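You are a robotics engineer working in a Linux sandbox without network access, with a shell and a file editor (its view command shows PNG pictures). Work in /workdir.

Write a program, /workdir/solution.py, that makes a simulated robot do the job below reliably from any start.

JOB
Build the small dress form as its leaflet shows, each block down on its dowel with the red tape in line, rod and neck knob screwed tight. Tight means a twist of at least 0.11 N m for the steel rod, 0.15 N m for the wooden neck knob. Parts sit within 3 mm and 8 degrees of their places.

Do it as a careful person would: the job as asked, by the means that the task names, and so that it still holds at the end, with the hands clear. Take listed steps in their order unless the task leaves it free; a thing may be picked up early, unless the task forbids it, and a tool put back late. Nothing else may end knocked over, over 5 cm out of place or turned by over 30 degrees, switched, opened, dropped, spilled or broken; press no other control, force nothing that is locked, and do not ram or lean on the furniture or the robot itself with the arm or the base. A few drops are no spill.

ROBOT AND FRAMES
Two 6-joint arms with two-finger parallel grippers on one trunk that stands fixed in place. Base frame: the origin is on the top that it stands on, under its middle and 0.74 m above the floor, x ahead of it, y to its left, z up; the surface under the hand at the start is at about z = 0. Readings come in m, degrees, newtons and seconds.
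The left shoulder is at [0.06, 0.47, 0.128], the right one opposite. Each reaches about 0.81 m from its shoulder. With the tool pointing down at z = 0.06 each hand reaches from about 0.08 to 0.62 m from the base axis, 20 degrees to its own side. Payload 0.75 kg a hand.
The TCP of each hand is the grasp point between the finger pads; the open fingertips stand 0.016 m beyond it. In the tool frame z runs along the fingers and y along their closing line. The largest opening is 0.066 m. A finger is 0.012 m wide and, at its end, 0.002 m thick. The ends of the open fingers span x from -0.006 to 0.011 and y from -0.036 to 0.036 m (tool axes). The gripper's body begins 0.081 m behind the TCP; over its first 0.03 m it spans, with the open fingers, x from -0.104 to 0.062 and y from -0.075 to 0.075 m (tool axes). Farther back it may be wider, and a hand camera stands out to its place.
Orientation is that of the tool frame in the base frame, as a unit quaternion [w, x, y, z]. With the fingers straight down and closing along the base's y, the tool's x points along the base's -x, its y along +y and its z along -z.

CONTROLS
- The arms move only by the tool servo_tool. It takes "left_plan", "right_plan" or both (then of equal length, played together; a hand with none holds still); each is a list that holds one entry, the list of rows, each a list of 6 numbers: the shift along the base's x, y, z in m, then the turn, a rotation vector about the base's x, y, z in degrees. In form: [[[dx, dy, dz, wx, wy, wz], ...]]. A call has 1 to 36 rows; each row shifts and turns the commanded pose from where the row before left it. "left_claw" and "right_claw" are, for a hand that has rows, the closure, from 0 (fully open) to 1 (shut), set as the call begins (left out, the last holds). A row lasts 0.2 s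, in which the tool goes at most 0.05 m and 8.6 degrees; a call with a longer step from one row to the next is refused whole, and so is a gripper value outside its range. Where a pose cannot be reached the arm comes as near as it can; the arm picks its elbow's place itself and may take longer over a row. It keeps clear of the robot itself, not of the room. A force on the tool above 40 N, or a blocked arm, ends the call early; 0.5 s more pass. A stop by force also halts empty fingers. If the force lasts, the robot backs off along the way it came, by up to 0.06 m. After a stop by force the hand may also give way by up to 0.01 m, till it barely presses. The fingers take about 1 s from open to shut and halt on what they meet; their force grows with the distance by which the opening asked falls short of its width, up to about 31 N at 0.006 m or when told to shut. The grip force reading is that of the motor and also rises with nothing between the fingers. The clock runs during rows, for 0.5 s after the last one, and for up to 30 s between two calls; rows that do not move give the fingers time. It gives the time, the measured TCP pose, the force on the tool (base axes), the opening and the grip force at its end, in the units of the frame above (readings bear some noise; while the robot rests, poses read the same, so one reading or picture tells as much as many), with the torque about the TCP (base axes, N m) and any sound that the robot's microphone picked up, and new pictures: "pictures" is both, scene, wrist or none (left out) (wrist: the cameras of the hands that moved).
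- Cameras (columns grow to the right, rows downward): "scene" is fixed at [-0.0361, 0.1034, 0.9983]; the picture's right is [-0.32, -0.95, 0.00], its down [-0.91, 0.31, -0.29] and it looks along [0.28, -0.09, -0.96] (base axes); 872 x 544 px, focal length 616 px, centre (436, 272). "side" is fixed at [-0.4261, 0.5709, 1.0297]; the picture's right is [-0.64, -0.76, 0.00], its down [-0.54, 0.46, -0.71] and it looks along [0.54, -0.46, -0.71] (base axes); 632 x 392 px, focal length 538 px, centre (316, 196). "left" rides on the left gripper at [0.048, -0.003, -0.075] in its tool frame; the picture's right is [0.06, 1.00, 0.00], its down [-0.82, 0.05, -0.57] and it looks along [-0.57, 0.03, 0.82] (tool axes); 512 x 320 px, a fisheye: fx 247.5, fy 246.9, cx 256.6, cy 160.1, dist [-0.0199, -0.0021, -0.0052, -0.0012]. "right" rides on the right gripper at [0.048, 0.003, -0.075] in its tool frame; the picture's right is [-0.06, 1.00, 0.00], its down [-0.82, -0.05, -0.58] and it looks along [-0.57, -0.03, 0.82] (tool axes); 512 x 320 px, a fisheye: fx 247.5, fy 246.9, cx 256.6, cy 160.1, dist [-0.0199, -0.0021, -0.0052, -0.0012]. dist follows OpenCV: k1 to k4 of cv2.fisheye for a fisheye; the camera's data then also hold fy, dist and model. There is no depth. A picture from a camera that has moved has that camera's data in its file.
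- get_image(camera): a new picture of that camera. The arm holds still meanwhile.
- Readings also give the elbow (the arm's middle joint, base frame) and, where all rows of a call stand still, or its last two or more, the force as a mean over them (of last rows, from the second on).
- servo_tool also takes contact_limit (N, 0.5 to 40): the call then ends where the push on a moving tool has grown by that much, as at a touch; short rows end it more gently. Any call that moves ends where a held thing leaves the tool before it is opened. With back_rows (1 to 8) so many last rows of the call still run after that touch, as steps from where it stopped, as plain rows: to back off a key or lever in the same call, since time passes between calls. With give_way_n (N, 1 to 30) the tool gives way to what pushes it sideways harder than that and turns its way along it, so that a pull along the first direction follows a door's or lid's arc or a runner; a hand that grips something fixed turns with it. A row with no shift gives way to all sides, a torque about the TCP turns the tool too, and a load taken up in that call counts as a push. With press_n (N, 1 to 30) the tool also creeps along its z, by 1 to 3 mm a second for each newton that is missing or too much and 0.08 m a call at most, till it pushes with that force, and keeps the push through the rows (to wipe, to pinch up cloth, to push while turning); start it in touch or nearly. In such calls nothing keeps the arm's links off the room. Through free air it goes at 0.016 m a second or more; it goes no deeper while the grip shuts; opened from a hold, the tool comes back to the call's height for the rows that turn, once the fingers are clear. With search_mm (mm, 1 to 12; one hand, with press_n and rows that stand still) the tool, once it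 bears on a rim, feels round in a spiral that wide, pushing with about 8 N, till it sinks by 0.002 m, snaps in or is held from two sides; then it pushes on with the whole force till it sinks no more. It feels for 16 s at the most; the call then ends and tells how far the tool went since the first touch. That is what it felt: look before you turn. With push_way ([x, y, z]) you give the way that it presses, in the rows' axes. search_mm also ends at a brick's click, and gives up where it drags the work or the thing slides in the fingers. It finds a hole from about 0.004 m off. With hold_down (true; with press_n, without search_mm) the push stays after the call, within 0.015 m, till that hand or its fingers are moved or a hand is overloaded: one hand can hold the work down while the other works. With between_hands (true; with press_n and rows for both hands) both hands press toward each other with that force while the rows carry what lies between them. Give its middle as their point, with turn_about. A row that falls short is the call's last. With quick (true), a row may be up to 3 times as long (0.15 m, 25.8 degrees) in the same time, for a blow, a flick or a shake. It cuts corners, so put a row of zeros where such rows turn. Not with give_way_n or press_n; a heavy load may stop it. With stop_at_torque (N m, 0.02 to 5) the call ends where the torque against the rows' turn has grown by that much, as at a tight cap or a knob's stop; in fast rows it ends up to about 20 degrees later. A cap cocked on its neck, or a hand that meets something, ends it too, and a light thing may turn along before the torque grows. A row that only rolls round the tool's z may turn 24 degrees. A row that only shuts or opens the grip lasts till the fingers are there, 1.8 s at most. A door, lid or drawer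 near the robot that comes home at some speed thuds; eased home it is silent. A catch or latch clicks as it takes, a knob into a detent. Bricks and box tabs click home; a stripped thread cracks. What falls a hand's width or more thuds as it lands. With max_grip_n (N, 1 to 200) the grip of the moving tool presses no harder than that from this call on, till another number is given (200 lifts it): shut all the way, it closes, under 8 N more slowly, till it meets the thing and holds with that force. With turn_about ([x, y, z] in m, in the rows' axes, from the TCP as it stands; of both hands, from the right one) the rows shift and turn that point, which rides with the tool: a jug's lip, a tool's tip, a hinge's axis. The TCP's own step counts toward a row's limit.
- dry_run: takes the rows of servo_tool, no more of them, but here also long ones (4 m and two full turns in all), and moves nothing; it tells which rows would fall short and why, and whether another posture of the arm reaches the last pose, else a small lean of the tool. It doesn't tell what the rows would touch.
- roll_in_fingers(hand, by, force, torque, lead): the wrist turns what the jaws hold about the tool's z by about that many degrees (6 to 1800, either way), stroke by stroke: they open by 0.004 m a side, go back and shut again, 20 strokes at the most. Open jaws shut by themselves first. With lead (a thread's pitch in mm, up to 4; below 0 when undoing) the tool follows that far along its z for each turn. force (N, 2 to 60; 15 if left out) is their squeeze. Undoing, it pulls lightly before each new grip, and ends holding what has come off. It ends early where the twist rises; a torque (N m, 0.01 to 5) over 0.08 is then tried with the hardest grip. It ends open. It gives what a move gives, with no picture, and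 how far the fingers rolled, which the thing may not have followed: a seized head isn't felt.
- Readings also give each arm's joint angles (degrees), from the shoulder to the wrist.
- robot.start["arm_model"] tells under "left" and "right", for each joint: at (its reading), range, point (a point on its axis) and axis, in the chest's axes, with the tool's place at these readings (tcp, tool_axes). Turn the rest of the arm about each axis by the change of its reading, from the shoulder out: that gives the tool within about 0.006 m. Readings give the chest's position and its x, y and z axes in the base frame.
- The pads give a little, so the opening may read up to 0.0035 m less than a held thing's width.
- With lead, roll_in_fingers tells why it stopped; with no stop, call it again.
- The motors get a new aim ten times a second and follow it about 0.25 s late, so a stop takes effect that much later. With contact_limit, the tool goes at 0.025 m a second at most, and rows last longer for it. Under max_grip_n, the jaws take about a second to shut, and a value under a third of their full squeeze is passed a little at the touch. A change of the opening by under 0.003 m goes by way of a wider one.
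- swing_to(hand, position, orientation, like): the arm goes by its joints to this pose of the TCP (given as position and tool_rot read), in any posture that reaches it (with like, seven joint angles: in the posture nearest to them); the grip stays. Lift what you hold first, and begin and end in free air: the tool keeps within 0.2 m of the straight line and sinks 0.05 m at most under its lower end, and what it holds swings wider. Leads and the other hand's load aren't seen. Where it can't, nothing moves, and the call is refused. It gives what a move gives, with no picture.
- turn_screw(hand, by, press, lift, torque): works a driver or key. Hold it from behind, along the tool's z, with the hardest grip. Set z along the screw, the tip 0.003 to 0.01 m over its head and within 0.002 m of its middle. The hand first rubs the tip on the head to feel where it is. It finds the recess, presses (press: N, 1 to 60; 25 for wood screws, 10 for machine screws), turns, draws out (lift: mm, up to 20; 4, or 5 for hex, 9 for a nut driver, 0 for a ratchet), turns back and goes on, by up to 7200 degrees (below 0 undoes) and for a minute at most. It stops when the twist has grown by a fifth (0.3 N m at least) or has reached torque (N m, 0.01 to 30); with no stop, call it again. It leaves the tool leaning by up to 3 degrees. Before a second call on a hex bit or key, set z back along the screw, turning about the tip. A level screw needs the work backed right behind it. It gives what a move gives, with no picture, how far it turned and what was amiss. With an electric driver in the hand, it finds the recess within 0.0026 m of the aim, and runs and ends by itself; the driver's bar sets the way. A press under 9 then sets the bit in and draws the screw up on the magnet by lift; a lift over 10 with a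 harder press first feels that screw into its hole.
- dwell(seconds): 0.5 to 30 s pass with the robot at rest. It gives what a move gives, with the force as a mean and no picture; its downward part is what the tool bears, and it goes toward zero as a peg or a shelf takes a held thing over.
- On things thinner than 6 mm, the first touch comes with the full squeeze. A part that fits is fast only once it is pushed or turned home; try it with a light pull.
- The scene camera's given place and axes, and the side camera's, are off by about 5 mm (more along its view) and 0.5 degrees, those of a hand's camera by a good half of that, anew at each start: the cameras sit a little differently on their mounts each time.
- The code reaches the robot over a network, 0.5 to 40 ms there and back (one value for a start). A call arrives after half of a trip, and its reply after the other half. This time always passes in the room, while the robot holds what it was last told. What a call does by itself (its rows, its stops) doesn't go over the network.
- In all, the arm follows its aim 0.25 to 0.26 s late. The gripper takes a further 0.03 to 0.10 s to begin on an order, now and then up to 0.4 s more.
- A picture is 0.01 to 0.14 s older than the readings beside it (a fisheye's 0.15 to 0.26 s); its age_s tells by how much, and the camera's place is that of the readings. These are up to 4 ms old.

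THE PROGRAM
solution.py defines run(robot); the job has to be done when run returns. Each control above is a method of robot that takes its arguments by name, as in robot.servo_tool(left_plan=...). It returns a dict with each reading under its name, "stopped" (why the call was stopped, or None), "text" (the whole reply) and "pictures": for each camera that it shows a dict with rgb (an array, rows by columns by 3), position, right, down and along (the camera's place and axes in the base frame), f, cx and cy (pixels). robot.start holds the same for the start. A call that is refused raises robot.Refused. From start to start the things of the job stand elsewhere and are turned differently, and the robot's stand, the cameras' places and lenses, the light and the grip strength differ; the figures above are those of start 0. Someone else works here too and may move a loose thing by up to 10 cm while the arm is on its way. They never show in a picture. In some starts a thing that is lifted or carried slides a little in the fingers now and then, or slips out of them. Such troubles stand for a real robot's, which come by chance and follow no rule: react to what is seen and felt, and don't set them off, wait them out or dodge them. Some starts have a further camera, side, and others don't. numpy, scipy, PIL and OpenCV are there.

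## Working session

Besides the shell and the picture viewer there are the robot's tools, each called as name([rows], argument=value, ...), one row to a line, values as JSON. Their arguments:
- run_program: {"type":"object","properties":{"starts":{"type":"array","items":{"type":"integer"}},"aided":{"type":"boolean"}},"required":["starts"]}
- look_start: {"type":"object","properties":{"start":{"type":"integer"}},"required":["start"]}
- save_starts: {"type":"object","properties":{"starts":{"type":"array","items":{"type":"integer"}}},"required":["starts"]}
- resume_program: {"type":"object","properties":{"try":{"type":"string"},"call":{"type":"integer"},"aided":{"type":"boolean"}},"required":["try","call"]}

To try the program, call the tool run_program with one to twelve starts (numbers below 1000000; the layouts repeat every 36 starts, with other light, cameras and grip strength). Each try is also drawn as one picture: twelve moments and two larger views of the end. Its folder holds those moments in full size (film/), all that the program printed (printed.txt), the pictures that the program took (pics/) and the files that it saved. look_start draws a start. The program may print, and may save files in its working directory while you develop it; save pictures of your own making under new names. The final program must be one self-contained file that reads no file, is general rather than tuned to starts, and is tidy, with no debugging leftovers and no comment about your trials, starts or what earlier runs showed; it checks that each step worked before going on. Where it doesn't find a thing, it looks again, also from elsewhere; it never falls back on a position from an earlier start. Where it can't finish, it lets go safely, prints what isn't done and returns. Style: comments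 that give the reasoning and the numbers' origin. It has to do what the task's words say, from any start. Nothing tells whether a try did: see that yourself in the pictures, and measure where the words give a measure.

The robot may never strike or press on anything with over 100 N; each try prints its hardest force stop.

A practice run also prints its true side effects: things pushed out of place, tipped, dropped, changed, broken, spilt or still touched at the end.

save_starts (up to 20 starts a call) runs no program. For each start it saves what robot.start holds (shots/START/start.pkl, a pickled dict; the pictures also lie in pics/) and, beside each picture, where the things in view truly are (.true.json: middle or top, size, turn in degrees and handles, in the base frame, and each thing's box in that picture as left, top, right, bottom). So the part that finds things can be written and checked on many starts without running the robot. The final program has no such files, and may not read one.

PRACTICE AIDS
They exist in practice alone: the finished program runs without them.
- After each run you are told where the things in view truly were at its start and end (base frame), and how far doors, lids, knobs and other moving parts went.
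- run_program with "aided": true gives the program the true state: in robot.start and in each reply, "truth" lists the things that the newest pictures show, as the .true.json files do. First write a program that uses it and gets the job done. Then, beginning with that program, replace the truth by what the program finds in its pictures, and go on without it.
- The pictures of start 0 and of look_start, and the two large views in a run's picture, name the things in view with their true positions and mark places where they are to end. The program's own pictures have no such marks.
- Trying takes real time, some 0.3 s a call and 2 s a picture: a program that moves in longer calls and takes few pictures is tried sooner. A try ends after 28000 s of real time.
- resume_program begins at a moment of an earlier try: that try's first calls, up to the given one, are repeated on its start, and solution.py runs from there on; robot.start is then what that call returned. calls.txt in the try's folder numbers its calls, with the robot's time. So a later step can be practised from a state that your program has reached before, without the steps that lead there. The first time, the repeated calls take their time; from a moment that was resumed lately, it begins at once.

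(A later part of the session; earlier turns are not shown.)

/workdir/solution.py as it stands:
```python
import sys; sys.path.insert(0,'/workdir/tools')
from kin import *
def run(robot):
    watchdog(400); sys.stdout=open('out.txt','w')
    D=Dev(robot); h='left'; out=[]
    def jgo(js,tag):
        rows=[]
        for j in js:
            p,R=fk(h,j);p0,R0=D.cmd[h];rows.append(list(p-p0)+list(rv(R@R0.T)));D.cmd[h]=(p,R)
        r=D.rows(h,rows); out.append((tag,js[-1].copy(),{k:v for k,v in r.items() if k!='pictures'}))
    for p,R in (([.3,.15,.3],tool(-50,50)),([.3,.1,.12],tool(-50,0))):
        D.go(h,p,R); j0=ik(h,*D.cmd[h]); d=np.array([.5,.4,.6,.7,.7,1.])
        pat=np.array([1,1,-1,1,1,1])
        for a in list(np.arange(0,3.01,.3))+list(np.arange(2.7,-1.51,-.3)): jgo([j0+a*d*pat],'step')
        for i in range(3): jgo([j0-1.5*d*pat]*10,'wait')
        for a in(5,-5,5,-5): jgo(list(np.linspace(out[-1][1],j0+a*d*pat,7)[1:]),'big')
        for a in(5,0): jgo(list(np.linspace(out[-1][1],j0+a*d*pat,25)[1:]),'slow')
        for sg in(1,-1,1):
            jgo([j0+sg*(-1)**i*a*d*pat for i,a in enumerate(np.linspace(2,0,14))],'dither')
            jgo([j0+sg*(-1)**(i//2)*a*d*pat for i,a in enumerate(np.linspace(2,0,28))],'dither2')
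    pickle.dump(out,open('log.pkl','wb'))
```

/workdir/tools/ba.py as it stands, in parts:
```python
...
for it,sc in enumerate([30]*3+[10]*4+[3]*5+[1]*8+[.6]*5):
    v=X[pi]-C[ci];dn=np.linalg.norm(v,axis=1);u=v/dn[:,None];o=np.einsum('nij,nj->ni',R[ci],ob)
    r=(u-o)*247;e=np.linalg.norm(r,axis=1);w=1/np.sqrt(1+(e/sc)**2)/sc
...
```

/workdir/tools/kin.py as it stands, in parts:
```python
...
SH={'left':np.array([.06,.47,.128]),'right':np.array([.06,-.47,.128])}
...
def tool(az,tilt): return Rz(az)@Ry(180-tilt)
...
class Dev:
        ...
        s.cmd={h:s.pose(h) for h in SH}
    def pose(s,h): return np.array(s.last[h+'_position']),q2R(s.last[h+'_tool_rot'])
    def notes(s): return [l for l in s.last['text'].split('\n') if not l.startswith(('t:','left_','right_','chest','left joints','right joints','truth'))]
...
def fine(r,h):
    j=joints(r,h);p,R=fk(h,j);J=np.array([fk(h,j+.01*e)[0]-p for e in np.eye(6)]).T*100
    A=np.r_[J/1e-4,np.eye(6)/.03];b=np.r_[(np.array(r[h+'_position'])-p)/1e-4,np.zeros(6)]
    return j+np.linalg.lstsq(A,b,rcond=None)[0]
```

```bash
cd /workdir; mkdir -p src
cat > src/a_geometry.py <<'E'
"""Builds the small dress form: rod into the foot, riser, five blocks, neck piece, neck knob.

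The motors' readings are some degrees off, while a bore has to meet the rod within 2 mm. So the
robot first calibrates its arms and cameras from its own pictures. It then finds each part by
fitting the part's outline to several pictures at once, and plans each grasp and path against a
model of what it has found. Each step is looked at afterwards and done again if it did not work.

Lengths are in m, angles in degrees. A pose is a 4 x 4 matrix; most functions take stacks of them.
"""
import itertools

import cv2
import numpy as np
from scipy.optimize import linear_sum_assignment
from scipy.sparse import coo_matrix
from scipy.sparse.csgraph import connected_components
from scipy.spatial.transform import Rotation

X, Y, Z = 0, 1, 2


class Trouble(Exception):
    """A step did not work; the text says what was seen or felt."""


# ---------------------------------------------------------------------------------- geometry

def turn(axis, degrees):
    angle = np.radians(degrees)
    pose = np.tile(np.eye(4), np.shape(angle) + (1, 1))
    i, j = (axis + 1) % 3, (axis + 2) % 3
    pose[..., i, i] = pose[..., j, j] = np.cos(angle)
    pose[..., j, i] = np.sin(angle)
    pose[..., i, j] = -np.sin(angle)
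    return pose


def shift(x=0.0, y=0.0, z=0.0):
    by = np.stack(np.broadcast_arrays(x, y, z), -1)
    pose = np.tile(np.eye(4), by.shape[:-1] + (1, 1))
    pose[..., :3, 3] = by
    return pose


def inverse(pose):
    return np.linalg.inv(pose)


def carry(pose, points):
    """Points (n x 3) given in the pose's own axes, in the outer ones."""
    return points @ np.swapaxes(pose[..., :3, :3], -1, -2) + pose[..., None, :3, 3]


def nudge(pose, step):
    """The pose after a shift and a turn about its own origin, both in the outer axes."""
    step = np.asarray(step, float)
    out = shift(*(pose[:3, 3] + step[..., :3]).T)
    out[..., :3, :3] = Rotation.from_rotvec(step[..., 3:], degrees=True).as_matrix() @ pose[:3, :3]
    return out


def between(first, second):
    """The step that nudges the first pose onto the second."""
    spin = second[..., :3, :3] @ np.swapaxes(first[..., :3, :3], -1, -2)
    return np.concatenate([second[..., :3, 3] - first[..., :3, 3],
                           Rotation.from_matrix(spin).as_rotvec(degrees=True)], -1)


def length(vectors):
    return np.sqrt(np.einsum('...i,...i->...', vectors, vectors))


def unit(vectors):
    return vectors / (length(vectors)[..., None] + 1e-12)


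def crosser(vectors):
    """The matrices that take the cross product with these vectors from the left."""
    return np.cross(np.eye(3), vectors[..., None, :])


def yaw_of(pose):
    return np.degrees(np.arctan2(pose[..., 1, 0], pose[..., 0, 0]))


def lean_of(pose):
    return np.degrees(np.arccos(np.clip(pose[..., 2, 2], -1, 1)))


def wrapped(degrees):
    return (degrees + 180) % 360 - 180


# -------------------------------------------------------------------------------- kinematics

# Link lengths and joint ranges as robot.start["arm_model"] gives them, without its fixed third
# joint. The left arm counts its three rolling joints the other way round.
UPPER_ARM = np.array([0.05955, 0.0, 0.3])
FOREARM, WRIST_TO_TCP = 0.3, 0.19974
JOINT_AXES = (Z, Y, Y, Z, Y, Z)
JOINT_SIGNS = {'left': np.array([-1, 1, 1, -1, 1, -1]), 'right': np.ones(6)}
# A few degrees inside the ranges, and away from the straight elbow (11 degrees) and the straight
# wrist (0), where the robot's own solver could swing into another posture.
JOINT_LOW = np.array([-170, -90, 28, -165, 14, -168])
JOINT_HIGH = np.array([170, 67, 168, 165, 122, 168])


def link_poses(shoulder, angles):
    """The poses of the six links, each with its origin on its joint's axis, and of the tool."""
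    reaches = (shoulder, None, UPPER_ARM, (0, 0, FOREARM), None, None)
    pose, poses = np.eye(4), []
    for k, (axis, reach) in enumerate(zip(JOINT_AXES, reaches)):
        joint = turn(axis, angles[..., k])
        if reach is not None:
            joint[..., :3, 3] = reach
        pose = pose @ joint
        poses.append(pose)
    return poses + [pose @ shift(z=WRIST_TO_TCP)]


def joint_angles(shoulder, tool):
    """Angles that reach the tool's pose with the elbow up and the wrist bent; nan out of reach."""
    wrist = tool[..., :3, 3] - WRIST_TO_TCP * tool[..., :3, 2] - shoulder
    upper, crook = length(UPPER_ARM), np.arctan2(UPPER_ARM[X], UPPER_ARM[Z])
    cosine = (length(wrist) ** 2 - upper ** 2 - FOREARM ** 2) / (2 * upper * FOREARM)
    bend = np.arccos(np.where(np.abs(cosine) <= 1, cosine, np.nan))
    waist = np.arctan2(wrist[..., Y], wrist[..., X])
    lift = (np.arctan2(length(wrist[..., :2]), wrist[..., Z])
            - np.arctan2(FOREARM * np.sin(bend), upper + FOREARM * cosine))
    rest = turn(Y, -np.degrees(lift + bend)) @ turn(Z, -np.degrees(waist)) @ tool
    return np.degrees(np.stack([
        waist, lift - crook, bend + crook, np.arctan2(rest[..., 1, 2], rest[..., 0, 2]),
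        np.arccos(np.clip(rest[..., 2, 2], -1, 1)), np.arctan2(rest[..., 2, 1], -rest[..., 2, 0])], -1))


def joint_room(angles):
    """Degrees to the nearest joint limit; negative where there is no such posture."""
    return np.nan_to_num(np.minimum(angles - JOINT_LOW, JOINT_HIGH - angles).min(-1), nan=-99)


def pointing(heading, tilt):
    """The tool pointing down, then tilted so that the fingers swing out toward the heading."""
    return turn(Z, heading) @ turn(Y, 180 - np.asarray(tilt))


E
cat > src/b_camera.py <<'E'
# ----------------------------------------------------------------------------------- cameras

class Camera:
    """A lens, where it is mounted and, for a hand's camera, the arm that carries it."""

    def __init__(self, name, picture, arm=None):
        self.name, self.arm = name, arm
        self.focal = np.array([picture['f'], picture.get('fy', picture['f'])])
        self.centre = np.array([picture['cx'], picture['cy']]) - PIXEL_MIDDLE
        self.fisheye = picture.get('dist')
        self.size = np.array(picture['rgb'].shape[1::-1])
        pose = shift(*picture['position'])
        axes = np.array([picture['right'], picture['down'], picture['along']]).T
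        pose[:3, :3] = Rotation.from_matrix(axes).as_matrix()
        self.given_mount = inverse(arm.tool_at(arm.motors)) @ pose if arm else pose
        self.mount_error = np.zeros(6)

    @property
    def mount(self):
        return nudge(self.given_mount, self.mount_error)

    def _stretch(self, angle):
        k, a2 = self.fisheye, angle * angle
        return 1 + a2 * (k[0] + a2 * (k[1] + a2 * (k[2] + a2 * k[3])))

    def pixels(self, points):
        """Where points in the camera's axes are seen."""
        if self.fisheye is None:
            scale = 1 / np.maximum(points[..., Z], 1e-3)
        else:
            aside = length(points[..., :2]) + 1e-12
            angle = np.arctan2(aside, points[..., Z])
            scale = angle * self._stretch(np.minimum(angle, 1.3)) / aside
        return points[..., :2] * scale[..., None] * self.focal + self.centre

    def rays(self, pixels):
        """Unit rays in the camera's axes."""
        flat = (pixels - self.centre) / self.focal
        ahead = np.ones(flat.shape[:-1])
        if self.fisheye is not None:
            angle = seen = length(flat) + 1e-12
            for _ in range(8):
                angle = seen / self._stretch(np.minimum(angle, 1.3))
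            ahead = seen / np.tan(angle)
        return unit(np.concatenate([flat, ahead[..., None]], -1))


PIXEL_MIDDLE = 0.0


class View:
    """One picture, the motor angles at its moment and the balls that stand for the arms in it."""

    def __init__(self, camera, rgb, screens):
        self.camera, self.rgb, self.screens = camera, rgb, screens
        self.motors = camera.arm.motors if camera.arm else None
        self.jitter = np.zeros(6)  # what the motors' counting steps leave of this pose's error
        self.corners = None
        self.place()

    def place(self):
        """Works the camera's pose out from the calibration as it stands."""
        arm, self.pose = self.camera.arm, self.camera.mount
        if arm:
            self.pose = nudge(arm.tool_at(self.motors + arm.offsets) @ self.pose, self.jitter)
        self.eye = self.pose[:3, 3]

    def pixels(self, points):
        return self.camera.pixels((points - self.eye) @ self.pose[:3, :3])

    def find_corners(self):
        """SIFT features as rays and descriptors; none on the black fingers, which ride along."""
        grey = cv2.cvtColor(self.rgb, cv2.COLOR_RGB2GRAY)
        dark = cv2.morphologyEx(np.uint8(grey < 45), cv2.MORPH_OPEN, np.ones((11, 11)))
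        sift = cv2.SIFT_create(900, contrastThreshold=0.02, enable_precise_upscale=True)
        spots, looks = sift.detectAndCompute(grey, 1 - cv2.dilate(dark, np.ones((15, 15))))
        if looks is None:
            looks = np.zeros((0, 128), np.float32)
        pixels = np.array([spot.pt for spot in spots]).reshape(-1, 2)
        self.corners = self.camera.rays(pixels), np.sqrt(looks / (looks.sum(1, keepdims=True) + 1e-6))


# ------------------------------------------------------------------------------- calibration

# Expected sizes of the errors: the task's figures for the cameras and, for the joints, its
# "2 to 6 degrees" at the hand, most of which arises in the wrist.
JOINT_DOUBT = [1.5, 0.7, 0.7, 4.0, 1.5, 2.0]
HAND_MOUNT_DOUBT = [0.003] * 3 + [0.25] * 3
FIXED_MOUNT_DOUBT = [0.006, 0.006, 0.012] + [0.5] * 3
JITTER_DOUBT = [0.0004] * 3 + [0.07] * 3


def matched_corners(first, second):
    """Index pairs of the features that look alike and agree on one motion of the camera."""
    (rays1, looks1), (rays2, looks2) = first.corners, second.corners
    none = np.zeros((0, 2), int)
    if min(len(rays1), len(rays2)) < 15:
        return none
    unlike = 2 - 2 * looks1 @ looks2.T
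    rows = np.arange(len(rays1))
    best, mutual = unlike.argmin(1), unlike.argmin(0)
    nearest = unlike[rows, best]
    unlike[rows, best] = 4
    clear = (nearest < 0.6 * unlike.min(1)) & (mutual[best] == rows)
    pairs = np.c_[rows, best][clear]
    if len(pairs) < 15:
        return none
    a, b = rays1[pairs[:, 0]], rays2[pairs[:, 1]]
    _, agree = cv2.findEssentialMat(a[:, :2] / a[:, 2:], b[:, :2] / b[:, 2:], np.eye(3),
                                    cv2.RANSAC, 0.99, 0.004, 60)
    return none if agree is None or agree.sum() < 12 else pairs[agree.ravel() > 0]


def sightings(views):
    """Features seen in three views or more, as rows of view number, point number and ray."""
    for view in views:
        if view.corners is None:
            view.find_corners()
    counts = [len(view.corners[0]) for view in views]
    first = np.cumsum([0] + counts)
    links = np.vstack([matched_corners(views[i], views[j]) + first[[i, j]]
                       for i, j in itertools.combinations(range(len(views)), 2)])
    graph = coo_matrix((np.ones(len(links)), links.T), (first[-1], first[-1]))
    point = connected_components(graph, directed=False)[1]
    seen_in = np.repeat(np.arange(len(views)), counts)
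    times = np.bincount(point)
    in_views = np.bincount(np.unique(np.c_[point, seen_in], axis=0)[:, 0])
    keep = ((in_views >= 3) & (in_views >= 0.9 * times))[point]
    rays = np.vstack([view.corners[0] for view in views])
    return seen_in[keep], np.unique(point[keep], return_inverse=True)[1], rays[keep]


def summed(index, values, count):
    """Sums of the values that share an index."""
    picker = coo_matrix((np.ones(len(index)), (index, np.arange(len(index)))), (count, len(index)))
    return (picker @ values.reshape(len(index), -1)).reshape((count,) + values.shape[1:])


def view_levers(views, unknowns):
    """How each view's pose (m, radians) answers to each unknown (m, degrees)."""
    column = {id(values): k for k, (values, _) in enumerate(unknowns)}
    to_radians = np.diag([1, 1, 1] + [np.radians(1)] * 3)
    levers = np.zeros((len(views), 6, len(unknowns), 6))
    for lever, view in zip(levers, views):
        arm, carrier = view.camera.arm, np.eye(3)
        if arm:
            links = link_poses(arm.shoulder, view.motors + arm.offsets)
            carrier = links[-1][:3, :3]
            for k, (link, axis) in enumerate(zip(links, JOINT_AXES)):
                spin = np.radians(link[:3, axis])
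                lever[:, column[id(arm.offsets)], k] = np.r_[np.cross(spin, view.eye - link[:3, 3]), spin]
            lever[:, column[id(view.jitter)]] = to_radians
        lever[:, column[id(view.camera.mount_error)]] = np.kron(np.eye(2), carrier) @ to_radians
    return levers.reshape(6 * len(views), -1)


def calibrate(views):
    """Bundle adjustment of the joints' offsets, the cameras' mounts and the features' places.

    Returns the places of the features that fit."""
    cameras = list(dict.fromkeys(view.camera for view in views))
    unknowns = [(c.mount_error, HAND_MOUNT_DOUBT if c.arm else FIXED_MOUNT_DOUBT) for c in cameras]
    unknowns += [(c.arm.offsets, JOINT_DOUBT) for c in cameras if c.arm]
    unknowns += [(view.jitter, JITTER_DOUBT) for view in views if view.camera.arm]
    trust = np.concatenate([doubt for _, doubt in unknowns]) ** -2.0
    seen_in, point, own_rays = sightings(views)
    if len(point) < 300:
        raise Trouble('the pictures share too few features to calibrate the arms')
    n, m = len(views), point.max() + 1
    focal = np.array([view.camera.focal[0] for view in views])[seen_in]
    places = None
    # The tolerance (pixels) shrinks from that of the raw readings to that of the features.
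    for tolerance in [30] * 3 + [10] * 3 + [3] * 4 + [1] * 5 + [0.6] * 5:
        poses = np.array([view.pose for view in views])[seen_in]
        eyes, rays = poses[:, :3, 3], np.einsum('nij,nj->ni', poses[:, :3, :3], own_rays)
        if places is None:
            across = np.eye(3) * 1.001 - rays[:, :, None] * rays[:, None]
            near = across @ (eyes + 0.4 * rays)[..., None]
            places = np.linalg.solve(summed(point, across, m), summed(point, near, m))[..., 0]
        toward, distance = unit(places[point] - eyes), length(places[point] - eyes)
        miss = length(toward - rays) * focal
        weight = focal / np.hypot(tolerance, miss)
        error = (toward - rays) * weight[:, None]
        by_place = (np.eye(3) - toward[:, :, None] * toward[:, None]) * (weight / distance)[:, None, None]
        by_pose = np.concatenate([-by_place, crosser(rays) * weight[:, None, None]], 2)
        # The places are eliminated first (Schur complement), which leaves a small system.
        give = np.linalg.inv(summed(point, by_place.mT @ by_place, m) + 100 * np.eye(3))
        place_pull = summed(point, by_place.mT @ error[..., None], m)
        coupling = summed(point * n + seen_in, by_place.mT @ by_pose, m * n)
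        coupling = coupling.reshape(m, n, 3, 6).transpose(0, 2, 1, 3).reshape(m, 3, 6 * n)
        passed = (give @ coupling).reshape(3 * m, 6 * n)
        stiffness = np.einsum('ab,aij->aibj', np.eye(n), summed(seen_in, by_pose.mT @ by_pose, n))
        stiffness = stiffness.reshape(6 * n, 6 * n) - coupling.reshape(3 * m, 6 * n).T @ passed
        pull = summed(seen_in, by_pose.mT @ error[..., None], n).ravel() - passed.T @ place_pull.ravel()
        levers = view_levers(views, unknowns)
        now = np.concatenate([values for values, _ in unknowns])
        step = -np.linalg.solve(levers.T @ stiffness @ levers + np.diag(trust), levers.T @ pull + trust * now)
        places = places - (give @ place_pull)[..., 0] - (passed @ (levers @ step)).reshape(m, 3)
        for (values, _), change in zip(unknowns, step.reshape(-1, 6)):
            values += change
        for view in views:
            view.place()
    if np.median(miss) > 1:
        raise Trouble('the pictures do not agree on a calibration of the arms')
    return places[np.bincount(point, miss < 1) >= 3]


E
cat > tools/t_cal.py <<'E'
import sys,time,pickle; sys.path.insert(0,'/workdir/tools')
exec(open('src/a_geometry.py').read()+open('src/b_camera.py').read())
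import kin
np.set_printoptions(suppress=True,linewidth=200,precision=2)
class A:
    def __init__(s,h): s.shoulder=kin.SH[h];s.offsets=np.zeros(6)
    def tool_at(s,q): return link_poses(s.shoulder,q)[-1]
def setup(L,idx):
    arms={h:A(h) for h in kin.SH};cams={};V=[]
    for i in idx:
        d=L[i];c=d['cam'];p=d['pictures'][c]
        if c in arms: arms[c].motors=kin.fine(d,c)*JOINT_SIGNS[c]
        if c not in cams: cams[c]=Camera(c,p,arms.get(c))
        V.append(View(cams[c],p['rgb'],None))
    return arms,cams,V
if __name__=='__main__':
  run=sys.argv[1];L=pickle.load(open(run+'/log.pkl','rb'));rng=np.random.default_rng(0);ref=None
  for PIXEL_MIDDLE,k in((0,36),(.5,36),(0,12),(0,12),(0,12),(0,8)):
    idx=list(rng.choice(36,k,False))+list(36+rng.choice(36,k,False))+[72]
    arms,cams,V=setup(L,idx);t=time.time();P=calibrate(V)
    tab=P[(abs(P[:,2]-.006)<.02)&(P[:,0]<.42)]
    print(PIXEL_MIDDLE,k,len(P),'t',round(time.time()-t,1),'scene',cams['scene'].mount_error*[1e3,1e3,1e3,1,1,1],'jit',np.std([v.jitter for v in V],0)*[1e3,1e3,1e3,1,1,1])
    ref=ref or arms
    for h,a in arms.items():
        s=1 if h=='right' else -1
        T=np.array([shift(.22,-.05*s,z)@pointing(s*az,t) for z,az,t in((.03,60,0),(.03,30,55),(.32,30,55))]);q=joint_angles(a.shoulder,T)
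        e=between(T,a.tool_at(q-ref[h].offsets+a.offsets))
        print('   ',h[0],a.offsets,cams[h].mount_error*[1e3,1e3,1e3,1,1,1],'err',length(e[:,:3])*1000,length(e[:,3:]))
    if ref is arms: pickle.dump(({h:a.offsets for h,a in arms.items()},{c:k.mount for c,k in cams.items()},P),open(run+'/cal.pkl','wb'))
E
export OMP_NUM_THREADS=1; (timeout 500 python3 tools/t_cal.py runs/006_start0 > v/ba0.txt 2>&1 &  timeout 500 python3 tools/t_cal.py runs/006_start20 > v/ba1.txt 2>&1; wait); cat v/ba0.txt v/ba1.txt
```

```text
0 36 1241 t 29.5 scene [ 1.13 -3.67 -0.83  0.29 -0.1   0.01] jit [0.22 0.23 0.2  0.04 0.04 0.03]
    l [-0.   -0.31  0.5   0.4   0.05  2.17] [-1.44  1.27  0.05 -0.21  0.03  0.03] err [0. 0. 0.] [0. 0. 0.]
    r [-1.42 -0.1   0.29  4.57 -0.14 -1.83] [-3.2   3.81  5.22 -0.16 -0.11 -0.05] err [0. 0. 0.] [0. 0. 0.]
0.5 36 1243 t 28.8 scene [ 1.37 -3.17 -1.32  0.28 -0.15  0.01] jit [0.22 0.23 0.21 0.04 0.04 0.03]
    l [-0.02 -0.31  0.48  0.4   0.07  2.15] [-1.15  0.78  0.03 -0.11  0.09  0.03] err [0.16 0.15 0.14] [0.01 0.02 0.01]
    r [-1.41 -0.14  0.32  4.57 -0.16 -1.74] [-2.63  3.76  5.36 -0.1  -0.01 -0.05] err [0.17 0.18 0.15] [0.08 0.08 0.08]
0 12 631 t 4.1 scene [ 0.93 -2.63 -0.01  0.27 -0.1  -0.07] jit [0.14 0.16 0.13 0.03 0.02 0.02]
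    l [-0.04 -0.35  0.55  0.42  0.03  2.07] [-1.34  1.58  0.19 -0.25 -0.01  0.02] err [0.3  0.35 0.28] [0.06 0.07 0.07]
    r [-1.38 -0.19  0.34  4.53 -0.13 -1.78] [-3.26  3.87  5.75 -0.15 -0.13 -0.05] err [0.5  0.53 0.51] [0.04 0.07 0.06]
0 12 619 t 4.5 scene [ 0.71 -2.37 -0.85  0.27 -0.12 -0.  ] jit [0.16 0.19 0.19 0.03 0.03 0.03]
    l [-0.   -0.31  0.56  0.43  0.14  2.03] [-1.37  1.61 -0.57 -0.25 -0.09  0.02] err [0.73 0.49 0.6 ] [0.19 0.11 0.15]
    r [-1.38 -0.17  0.31  4.6  -0.23 -1.86] [-2.98  3.29  6.04 -0.15 -0.09 -0.05] err [0.64 0.56 0.59] [0.14 0.11 0.15]
0 12 640 t 4.1 scene [ 1.07 -3.04 -1.13  0.26 -0.09  0.04] jit [0.21 0.16 0.14 0.03 0.03 0.03]
    l [ 0.01 -0.37  0.64  0.39 -0.02  2.08] [-1.17  1.55  0.06 -0.19  0.    0.02] err [0.59 0.89 0.61] [0.1  0.11 0.05]
    r [-1.37 -0.11  0.36  4.56 -0.19 -1.85] [-2.83  3.91  5.27 -0.19 -0.12 -0.05] err [0.47 0.6  0.5 ] [0.07 0.12 0.1 ]
0 8 494 t 2.2 scene [-0.42 -2.6  -2.03  0.21 -0.15 -0.16] jit [0.14 0.18 0.11 0.03 0.02 0.04]
    l [-0.19 -0.14  0.3   0.36  0.16  2.08] [-1.39  1.22 -0.05 -0.29 -0.08  0.03] err [1.74 1.67 1.76] [0.12 0.11 0.1 ]
    r [-1.35 -0.35  0.53  4.61 -0.17 -1.61] [-2.72  3.31  5.41 -0.14 -0.12 -0.05] err [1.41 1.28 1.23] [0.18 0.23 0.23]
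0 36 1120 t 29.4 scene [ 3.83  0.89 -7.35  0.42 -0.6   0.15] jit [0.13 0.12 0.14 0.03 0.03 0.03]
    l [ 0.82 -0.58  0.   -2.78  0.8   0.27] [-0.79 -0.27  2.49  0.21 -0.01  0.01] err [0. 0. 0.] [0. 0. 0.]
    r [ 1.28  0.05 -0.39 -4.32  1.55  1.5 ] [ 2.97  3.22 -4.31  0.22 -0.01  0.01] err [0. 0. 0.] [0. 0. 0.]
0.5 36 1128 t 28.7 scene [ 4.3   0.53 -7.29  0.46 -0.62  0.19] jit [0.13 0.12 0.14 0.03 0.03 0.04]
    l [ 0.81 -0.57 -0.01 -2.79  0.82  0.36] [-1.29 -0.68  3.1   0.26  0.01  0.01] err [0.11 0.07 0.08] [0.09 0.07 0.08]
    r [ 1.28  0.06 -0.39 -4.33  1.54  1.44] [ 3.6   1.34 -4.22  0.41  0.19  0.02] err [0.09 0.11 0.09] [0.07 0.08 0.08]
0 12 669 t 4.4 scene [ 3.91  0.97 -8.66  0.41 -0.62  0.12] jit [0.11 0.12 0.11 0.02 0.02 0.02]
    l [ 0.79 -0.52  0.01 -2.76  0.76  0.24] [-1.6  -0.93  2.91  0.1  -0.07  0.01] err [0.55 0.64 0.62] [0.03 0.08 0.05]
    r [ 1.21  0.09 -0.4  -4.28  1.56  1.5 ] [ 3.05  3.37 -4.24  0.21 -0.04  0.  ] err [0.52 0.7  0.59] [0.1  0.11 0.1 ]
0 12 586 t 4.4 scene [ 3.71  2.59 -8.22  0.32 -0.65  0.12] jit [0.14 0.12 0.11 0.03 0.02 0.03]
    l [ 0.86 -0.46 -0.14 -2.79  0.79  0.25] [-0.87 -0.76  2.82  0.15 -0.05  0.01] err [0.8  0.7  0.69] [0.07 0.06 0.06]
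    r [ 1.22  0.09 -0.37 -4.36  1.5   1.5 ] [ 2.85  1.32 -4.27  0.33  0.09  0.02] err [0.7  0.59 0.56] [0.05 0.07 0.05]
0 12 605 t 3.6 scene [ 4.1   0.35 -8.45  0.42 -0.64  0.14] jit [0.1  0.12 0.15 0.02 0.02 0.03]
    l [ 0.86 -0.41 -0.11 -2.74  0.76  0.24] [-1.5  -0.3   3.2   0.11 -0.06  0.01] err [1.05 0.91 0.95] [0.06 0.05 0.04]
    r [ 1.21  0.   -0.32 -4.3   1.46  1.4 ] [ 2.55  1.09 -2.89  0.28  0.14  0.02] err [0.45 0.52 0.37] [0.08 0.11 0.08]
0 8 486 t 2.1 scene [ 3.7  -0.66 -7.29  0.47 -0.63  0.21] jit [0.06 0.09 0.13 0.02 0.02 0.03]
    l [ 0.89 -0.41 -0.23 -2.8   0.84  0.3 ] [-0.54 -0.4   3.15  0.09  0.01  0.01] err [1.12 1.11 0.94] [0.05 0.1  0.08]
    r [ 1.2   0.15 -0.46 -4.33  1.51  1.33] [ 3.13  2.17 -3.74  0.22 -0.01  0.01] err [0.85 0.68 0.7 ] [0.11 0.17 0.16]
```

```bash
cd /workdir; sed -i 's/ - PIXEL_MIDDLE/ - 0.5  # to pixel indices/; /^PIXEL_MIDDLE = 0.0/,+2d' src/b_camera.py
python3 - <<'E'
import sys,pickle; sys.path.insert(0,'tools')
from t_cal import *
for run in('runs/006_start0','runs/006_start20'):
    L=pickle.load(open(run+'/log.pkl','rb'))
    if run.endswith('t0'): L+=[d for d in pickle.load(open('runs/005_start0/log.pkl','rb')) if d['cam'] in('left','right')]
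    arms,cams,V=setup(L,range(len(L)));P=calibrate(V)
    for h,a in arms.items(): print(a.offsets,cams[h].mount_error*[1e3,1e3,1e3,1,1,1])
    pickle.dump(({h:a.offsets for h,a in arms.items()},{c:k.mount for c,k in cams.items()},P,[v.jitter for v in V]),open(run+'/cal.pkl','wb'))
    if run.endswith('t0'):
        out=[]
        for h,s in(('left',1),('right',-1)):
            im=np.median([v.rgb for v in V if v.camera.name==h],0);im=(255*np.clip(im/110,0,1)**.7).astype(np.uint8)
            x,z=np.meshgrid(np.arange(-.05,.05,.0002),np.arange(-.08,.03,.0002))
            uv=cams[h].pixels(carry(inverse(cams[h].mount),np.stack([x,0*x+s*.033,z],-1).reshape(-1,3))).reshape(x.shape+(2,)).astype(np.float32)
            o=cv2.remap(im,uv,None,cv2.INTER_CUBIC);o[::50,::2]=(0,0,255);o[::2,::50]=(0,0,255);o[400]=o[:,250]=(0,255,0);out.append(o)
        cv2.imwrite('v/a.png',np.hstack(out))
    W=P[(P[:,2]>.02)&(P[:,2]<.26)&(abs(P[:,1])<.15)&(P[:,0]>.43)&(P[:,0]<.58)]
    for i in range(4):
        c=np.linalg.lstsq(np.c_[W[:,1:],np.ones(len(W))],W[:,0],rcond=None)[0];e=np.c_[W[:,1:],np.ones(len(W))]@c-W[:,0];W=W[abs(e)<2.5*e.std()]
    print('leaflet',c.round(4).tolist(),e.std())
    print('high',P[P[:,2]>.45][:12])
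E
```

```text
[-0.   -0.27  0.5   0.42  0.06  2.14] [-1.04  1.06  0.04 -0.1   0.12  0.03]
[-1.42 -0.08  0.27  4.61 -0.17 -1.74] [-2.84  2.57  5.63 -0.1  -0.03 -0.04]
leaflet [-0.0005, 0.5799, 0.4247] 0.0006757194337707606
high [[ 0.64 -0.95  0.59]
 [ 0.63 -0.95  0.57]
 [ 0.66 -0.98  0.48]
 [ 0.66 -0.93  0.48]
 [ 0.65 -0.33  0.45]
 [ 0.65 -0.33  0.45]
 [ 0.64 -0.32  0.46]]
[ 0.8  -0.58 -0.   -2.78  0.81  0.38] [-0.42 -0.72  2.82  0.29  0.01  0.01]
[ 1.27  0.07 -0.41 -4.32  1.57  1.41] [ 3.38  1.47 -3.76  0.37  0.15  0.01]
leaflet [-0.0097, 0.5682, 0.4236] 0.0009361539995026952
high [[ 0.63 -0.84  0.45]]
```

View /workdir/v/a.png

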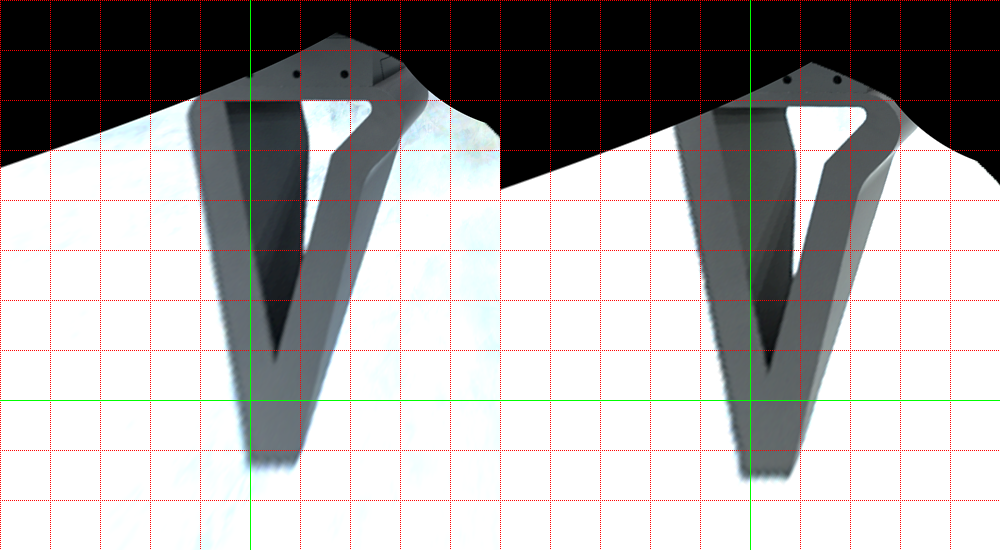

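```bash
cd /workdir
cat > src/c_arm.py <<'E'
# ---------------------------------------------------------------------------------- the arms

FULL_OPENING = 0.066
# Degrees by which each joint trails its aim through friction; a little less than it really does,
# so that repeated corrections close in from one side.
FRICTION_LAG = np.array([0.18, 0.38, 0.38, 0.15, 0.15, 0.1])

# The hand as balls (x, y, z, radius) in the tool's axes, after the task's spans: the slide bar,
# the hand camera, the bracket on the side opposite to it, and the motors up to the wrist.
PALM_BALLS = np.array(
    [(x, y, -0.097, 0.019) for x in (-0.014, 0.018) for y in np.linspace(-0.06, 0.06, 5)]
    + [(0.052, 0, -0.083, 0.012)]
    + [(x, y, z, 0.016) for x, z in ((-0.094, -0.109), (-0.075, -0.12)) for y in (-0.011, 0.011)]
    + [(-0.085, 0, -0.137, 0.028), (-0.045, 0, -0.14, 0.026),
       (0, 0, -0.135, 0.033), (0, 0, -0.168, 0.04), (0, 0, -0.2, 0.04)])


def hand_balls(opening):
    """The fingers are wedges, 10 mm wide at the tip, that widen and thicken toward the palm."""
    back = np.array([0.002, 0.008, 0.016, 0.026, 0.039, 0.055, 0.073])
    radius = 0.0022 + 0.135 * back
    edges = (-0.002 - 0.19 * back + radius, 0.008 + 0.28 * back - radius)
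    return np.vstack([np.c_[x, side * (opening / 2 + radius), 0.016 - back, radius]
                      for side in (-1, 1) for x in edges] + [PALM_BALLS])


class Solid:
    """An obstacle: a box whose upright edges may be rounded, up to a full cylinder."""

    def __init__(self, pose, size, rounding=0.0):
        self.into, self.half, self.rounding = inverse(pose), np.array(size) / 2, rounding

    def distance(self, points):
        out = np.abs(points @ self.into[:3, :3].T + self.into[:3, 3]) - self.half
        x, y, z = out[..., X] + self.rounding, out[..., Y] + self.rounding, out[..., Z]
        flat = np.hypot(x.clip(0), y.clip(0)) + np.maximum(x, y).clip(None, 0) - self.rounding
        return np.hypot(flat.clip(0), z.clip(0)) + np.maximum(flat, z).clip(None, 0)


def gap(balls, solids):
    """The least distance between a set of balls (or each of a stack of sets) and the solids."""
    return np.min([(s.distance(balls[..., :3]) - balls[..., 3]).min(-1) for s in solids], 0)


def gap_between(balls, others):
    square = ((balls[..., :3] ** 2).sum(-1)[..., None] + (others[:, :3] ** 2).sum(-1)
              - 2 * balls[..., :3] @ others[:, :3].T)
    return (np.sqrt(square.clip(0)) - balls[..., 3:] - others[:, 3]).min((-1, -2))


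def carry_balls(pose, balls):
    middles = carry(pose, balls[:, :3])
    return np.concatenate([middles, np.broadcast_to(balls[:, 3:], middles.shape[:-1] + (1,))], -1)


class Arm:
    """One arm. Its poses and angles are the true ones, the motors' plus the calibrated offsets."""

    def __init__(self, robot, hand):
        self.robot, self.hand = robot, hand
        self.shoulder = np.round(np.add(robot.start['arm_model'][hand]['point'][1],
                                        robot.start['chest position']), 3)
        self.offsets = np.zeros(6)
        self.other = None
        self.held, self.hold = None, None  # the part in the fingers and its pose in the tool's axes
        self.read(robot.start)
        self.forget_aim()
        self.camera = Camera(hand, robot.start['pictures'][hand], self)

    def read(self, reply):
        angles = np.delete(reply[self.hand + '_joint angles'], 2) * JOINT_SIGNS[self.hand]
        # The angles come rounded to 0.1 degrees; the position, given to 0.1 mm, refines them.
        places = self.tool_at(angles + np.r_[np.zeros((1, 6)), 0.01 * np.eye(6)])[:, :3, 3]
        lever = (places[1:] - places[0]) / 0.01
        miss = reply[self.hand + '_position'] - places[0]
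        self.motors = angles + lever @ np.linalg.solve(lever.T @ lever + 1e-5 * np.eye(3), miss)
        self.opening = reply[self.hand + '_grip_width']

    def forget_aim(self):
        """The robot has set its aim anew, as it does after a stop, to about where the tool is."""
        self.aim, self.bias = self.tool_at(self.motors), np.zeros(6)

    def tool_at(self, angles):
        return link_poses(self.shoulder, angles)[-1]

    def angles_for(self, tool):
        return joint_angles(self.shoulder, tool)

    @property
    def angles(self):
        return self.motors + self.offsets

    @property
    def tool(self):
        return self.tool_at(self.angles)

    def balls(self, angles=None, opening=None, laden=True):
        links = link_poses(self.shoulder, self.angles if angles is None else angles)
        hand = hand_balls(self.opening if opening is None else opening)
        if laden and self.held:
            hand = np.vstack([hand, carry_balls(self.hold, self.held.shape.balls)])
        forearm = np.array([(0, 0, z, 0.04) for z in np.linspace(0, 0.27, 8)])
        upper_arm = np.array([(0, 0, z, 0.045) for z in np.linspace(0.06, 0.29, 5)])
        return np.concatenate([carry_balls(links[-1], hand), carry_balls(links[2], forearm),
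                               carry_balls(links[1], upper_arm)], -2)

    def call(self, control, **arguments):
        reply = getattr(self.robot, control)(**arguments)
        self.read(reply)
        self.other.read(reply)
        return reply

    def send(self, aims, **options):
        """Plays the aims as rows. A call that ends early raises Trouble."""
        for k in range(0, len(aims), 36):
            poses = np.concatenate([[self.aim], aims[k:k + 36]])
            rows = between(poses[:-1], poses[1:]).tolist()
            reply = self.call('servo_tool', **{self.hand + '_plan': [rows]}, **options)
            self.aim = poses[-1]
            if reply['stopped'] or 'out of reach' in reply['text']:
                self.forget_aim()
                raise Trouble(f"the {self.hand} arm stopped: {reply['stopped'] or 'out of reach'}")

    def follow(self, path, learn=True):
        """Goes through the angles, one row each, aiming ahead of each joint by its friction lag.

        In free air, what is left of the error (the sag under a load, mostly) is learnt."""
        steps = np.diff(np.vstack([self.angles, path]), axis=0)
        ahead = FRICTION_LAG * np.clip(steps / 0.08, -1, 1)
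        self.send(self.tool_at(path - self.offsets + self.bias + ahead))
        if learn:
            self.bias = np.clip(self.bias + 0.6 * np.clip(path[-1] - self.angles, -1, 1), -3, 3)

    def travel(self, corners, pace=0.028, learn=True):
        """Along straight lines of joint angles, at most `pace` a row, easing in and out."""
        corners = np.vstack([self.angles, corners])
        path = np.vstack([corners[:1]] + [np.linspace(a, b, 9)[1:] for a, b in zip(corners, corners[1:])])
        tools = self.tool_at(path)
        steps = between(tools[:-1], tools[1:])
        effort = np.max([length(steps[:, :3]) / pace, length(steps[:, 3:]) / 6.5,
                         np.abs(np.diff(path, axis=0)).max(1) / 9], 0)
        effort = np.r_[0, np.cumsum(effort + 1e-9)]
        rows = int(effort[-1]) + (2 if effort[-1] > 0.5 else 1)
        share = np.ones(rows)
        share[[0, -1]] = 0.5
        at = np.cumsum(share) / share.sum() * effort[-1]
        self.follow(np.stack([np.interp(at, effort, joint) for joint in path.T], -1), learn)

    def line(self, tool, pace=0.012, learn=True, start=None):
        """Moves the tool straight to the pose, along the line from `start` if that is given."""
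        start = self.tool if start is None else start
        step = between(start, tool)
        count = int(length(step[:3]) / 0.008 + length(step[3:]) / 4) + 1
        path = self.angles_for(nudge(start, np.linspace(0, 1, count + 1)[1:, None] * step))
        if joint_room(path).min() < -3:
            raise Trouble(f'the {self.hand} arm cannot reach along that line')
        self.travel(path, pace, learn)

    def settle(self, tool, within=0.0006):
        """Closes in on a pose in free air."""
        for attempt in range(10):
            miss = between(self.tool, tool)
            if length(miss[:3]) < within * (1 + attempt / 8) and length(miss[3:]) < 0.7:
                return
            self.line(tool)

    def grip(self, opening, force=200, rows=7):
        closure = float(np.clip(1 - opening / FULL_OPENING, 0, 1))
        self.send(np.array([self.aim] * rows), max_grip_n=force, **{self.hand + '_claw': closure})


def find_route(start, goal, room):
    """Corners of a path of joint angles that keeps 20 mm clear (RRT-Connect, then shortcuts).

    room(angles) gives the clearance. Near its ends the path may be as tight as they are."""
    tight = room(np.array([start, goal])) - 0.002

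    def free(a, b):
        path = np.linspace(a, b, int(np.abs(b - a).max() / 1.5) + 2)
        away = np.abs(path[:, None] - [start, goal]).max(-1)
        return (room(path) >= np.minimum(0.02, (tight + 0.0004 * away).min(-1))).all()

    if free(start, goal):
        return [goal]
    dice = np.random.default_rng(0)
    low = np.maximum(JOINT_LOW, np.minimum(start, goal) - 45)
    high = np.minimum(JOINT_HIGH, np.maximum(start, goal) + 45)
    trees = [[[start]], [[goal]]]  # each node is the whole branch that leads to it

    def nearest(tree, angles):
        return tree[np.argmin(length((np.array([b[-1] for b in tree]) - angles) * [3, 3, 2, 1, 1, 0.5]))]

    for k in range(1500):
        target = dice.uniform(low, high)
        branch = nearest(trees[k % 2], target)
        node = branch[-1] + (target - branch[-1]) * min(1, dice.uniform(5, 40) / length(target - branch[-1]))
        if not free(branch[-1], node):
            continue
        trees[k % 2].append(branch + [node])
        facing = nearest(trees[1 - k % 2], node)
        if free(node, facing[-1]):
            path = (branch + [node] + facing[::-1])[::-1 if k % 2 else 1]
            for _ in range(40):
                i, j = np.sort(dice.choice(len(path) - 1, 2, replace=False))
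                a, b = (path[c] + dice.random() * (path[c + 1] - path[c]) for c in (i, j))
                if free(a, b):
                    path[i + 1:j + 1] = [a, b]
            return path[1:]
    raise Trouble('there is no free path for the arm')


E
cat > tools/dev.py <<'E'
"""Dev wrapper: watchdog + a log of every call."""
import os,sys,pickle,threading,time,cv2
def watchdog(sec):
    def die():
        print('WATCHDOG');sys.stdout.flush();os._exit(1)
    t=threading.Timer(sec,die);t.daemon=True;t.start()
def notes(r): return [l for l in r['text'].split('\n') if not l.startswith(('t:','left_','right_','chest','left joints','right joints','truth','taken'))]
def pack(r):
    r={k:v for k,v in r.items() if k not in('scene','side','left','right')}
    if r.get('pictures'): r['pictures']={c:{**p,'rgb':cv2.imencode('.png',p['rgb'],[cv2.IMWRITE_PNG_COMPRESSION,1])[1]} for c,p in r['pictures'].items()}
    return r
def unpack(r):
    r=dict(r)
    if r.get('pictures'): r['pictures']={c:{**p,'rgb':cv2.imdecode(p['rgb'],1)} for c,p in r['pictures'].items()}
    return r
def load(run):
    out=[]
    with open(run+'/calls.pkl','rb') as f:
        for _ in range(100000):
            try: out.append(pickle.load(f))
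            except Exception: break
    return out
class Logged:
    def __init__(s,robot,limit):
        watchdog(limit); s.real=sys.stdout; sys.stdout=open('out.txt','w',buffering=1)
        s.robot=robot;s.start=robot.start;s.Refused=robot.Refused;s.f=open('calls.pkl','wb');s.n=0;s.last=robot.start
        pickle.dump(('start',{},pack(robot.start)),s.f)
    def __getattr__(s,name):
        def call(**k):
            r=getattr(s.robot,name)(**k);s.n+=1;s.last=r
            pickle.dump((name,k,pack(r)),s.f);s.f.flush()
            if r['stopped'] or notes(r): print(f'   [{s.n}] {name}:',r['stopped'],notes(r))
            return r
        return call
    def true(s,name):
        for t in s.last.get('truth',[]):
            if t['name']==name: return t
E
cat > tools/ph.py <<'E'
import sys,pickle; sys.path.insert(0,'/workdir/tools')
from dev import *
for f in('a_geometry','b_camera','c_arm'): exec(open(f'/workdir/src/{f}.py').read())
np.set_printoptions(suppress=True,linewidth=200,precision=1)
def begin(robot,cal='006_start0',limit=600):
    rb=Logged(robot,limit)
    if 'arm_model' not in rb.start or 'left' not in rb.start.get('pictures',{}):
        s0=pickle.load(open('/workdir/shots/0/start.pkl','rb'));rb.start={**s0,**robot.dwell(seconds=.5),'pictures':s0['pictures']}
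    L,R=Arm(rb,'left'),Arm(rb,'right');L.other,R.other=R,L
    off=pickle.load(open(f'/workdir/runs/{cal}/cal.pkl','rb'))[0];L.offsets,R.offsets=off['left'],off['right']
    def say(tag,arm,T=None,*names):
        r=rb.last
        print(f'[{rb.n}]',tag,'tcp',arm.tool[:3,3]*1e3,'' if T is None else between(T,arm.tool)*[1e3,1e3,1e3,1,1,1],'w',arm.opening,'F',r.get(arm.hand+'_contact_force'),*[(n[-8:],)+((t['centre'],t['yaw'],t['tilt']) if (t:=rb.true(n)) else ()) for n in names])
    return rb,L,R,say
FOOT,ROD,RISER,KNOB,NECK='dress form foot','steel rod','turned wooden riser','wooden neck knob','neck piece'
E
cat > solution.py <<'E'
import sys; sys.path.insert(0,'/workdir/tools')
from ph import *
def run(robot):
    rb,L,R,say=begin(robot)
    L.line(shift(.25,.35,.25)@pointing(-30,0),.03)
    P=pointing(60,0)
    T=shift(.28,-.038,.09)@P; R.line(T,.02); R.grip(.03); say('above',R,T)
    for i in range(5): R.line(T); say('  s',R,T)
    T=shift(.28,-.038,.0385)@P@shift(-.003); R.line(T); say('down',R,T); R.settle(T); say('settled',R,T,FOOT)
    R.grip(0); say('grip',R,T,FOOT)
    T=shift(z=.015)@T; R.line(T,.004); say('lift',R,T,FOOT); R.settle(T,.002); say('lift',R,T,FOOT); print(R.bias, rb.dwell(seconds=2)['right_mean force'])
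    T=shift(-.07,-.05)@T; R.line(T,.006); say('carried',R,T,FOOT)
    R.bias*=0; T=shift(z=-.015)@T; R.line(T,.003,False); say('down',R,T,FOOT); R.grip(.03); say('open',R,T,FOOT)
    R.line(shift(z=.1)@T); R.line(shift(.22,-.15,.32)@P,.03)
    P=pointing(30,0); c=rb.true(ROD)['centre']
    T=shift(c[0],c[1],.32)@P; R.line(T,.03); R.grip(.04); R.settle(T)
    T=shift(c[0],c[1],.24)@P; R.line(T); R.settle(T); say('at rod',R,T,ROD); rb.get_image(camera='right')
    R.grip(0); say('grip',R,T,ROD,'stem board')
    for i in range(3): T=shift(z=.012)@T; R.line(T,.004); say('lift',R,T,ROD,'stem board')
    T=shift(z=.02)@T; R.line(T); rb.get_image(camera='scene')
    f=rb.true(FOOT)['centre']
    L.line(shift(f[0]+.02,f[1]+.075,.12)@pointing(-80,35),.03); L.line(shift(f[0]+.02,f[1]+.06,.055)@pointing(-100,30),.02)
    T=shift(f[0],f[1],T[2,3])@P; R.line(T,.015); T=shift(f[0],f[1],.24-.012+.04)@P; R.line(T); R.settle(T); say('hover',R,T,ROD,FOOT)
    rb.get_image(camera='right'); rb.get_image(camera='left')
    for i in range(7): T=shift(z=-.003)@T; R.line(T,.002,False); say('down',R,T,ROD,FOOT)
    rb.get_image(camera='left')
    for i in range(3):
        r=R.call('roll_in_fingers',hand='right',by=360,lead=1.25,torque=.2); say('rolled',R,T,ROD,FOOT); print({k:v for k,v in r.items() if not k.startswith(('left','chest','truth','text'))})
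    rb.get_image(camera='left'); rb.get_image(camera='scene')
E
```

```text
(no output)
```

run_program(starts=[0], aided=true)

```text
start 0: the program ran to its end; ended at 108 s after 66 calls; force stops 0; side effects: none; picture: runs/009_start0/film.png
truly, at the start (base frame, m): dress form foot middle [0.28, -0.038, 0.017], turned 119.0 degrees; turned wooden riser middle [0.219, -0.362, 0.016], turned 57.0 degrees; hip block middle [0.376, 0.145, 0.035], turned -84.0 degrees; high hip block middle [0.13, 0.154, 0.02], turned 83.0 degrees; waist block middle [0.23, 0.251, 0.034], turned 48.0 degrees; bust block middle [0.347, 0.303, 0.039], turned -58.0 degrees; shoulder block middle [0.289, 0.143, 0.031], turned -87.0 degrees; neck piece middle [0.157, -0.251, 0.009], turned 31.0 degrees; steel rod middle [0.361, -0.317, 0.149], turned 87.0 degrees; wooden neck knob middle [0.283, -0.364, 0.015], turned -55.0 degrees; dress form leaflet middle [0.525, -0.045, 0.133], turned -90.0 degrees; block board middle [0.29, 0.205, 0.006], turned -90.0 degrees; stem board middle [0.294, -0.264, 0.012], turned -93.0 degrees; green t-shirt middle [0.533, 0.304, 0.029], its own corners (two of the hem, then the upper outer ends) [[0.553, 0.352, 0.002], [0.547, 0.286, 0.001], [0.553, 0.218, 0.001], [0.495, 0.369, 0.001]], the middle of its top edge [0.518, 0.249, 0.022], 20% lying open; folded brown shorts middle [0.482, 0.281, 0.627], turned -91.0 degrees; folded teal shorts middle [0.485, 0.278, 0.643], turned -89.0 degrees
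truly, at the end (base frame, m): dress form foot middle [0.215, -0.092, 0.017], turned 79.0 degrees; turned wooden riser middle [0.219, -0.362, 0.016], turned 57.0 degrees; hip block middle [0.376, 0.145, 0.035], turned -84.0 degrees; high hip block middle [0.13, 0.154, 0.02], turned 83.0 degrees; waist block middle [0.23, 0.251, 0.034], turned 48.0 degrees; bust block middle [0.347, 0.303, 0.039], turned -58.0 degrees; shoulder block middle [0.289, 0.143, 0.031], turned -87.0 degrees; neck piece middle [0.157, -0.251, 0.009], turned 31.0 degrees; steel rod middle [0.296, -0.228, 0.025], turned 30.0 degrees; wooden neck knob middle [0.283, -0.364, 0.015], turned -55.0 degrees; stem board middle [0.293, -0.265, 0.012], turned -93.0 degrees; block board middle [0.29, 0.205, 0.006], turned -90.0 degrees; dress form leaflet middle [0.525, -0.045, 0.133], turned -90.0 degrees
```

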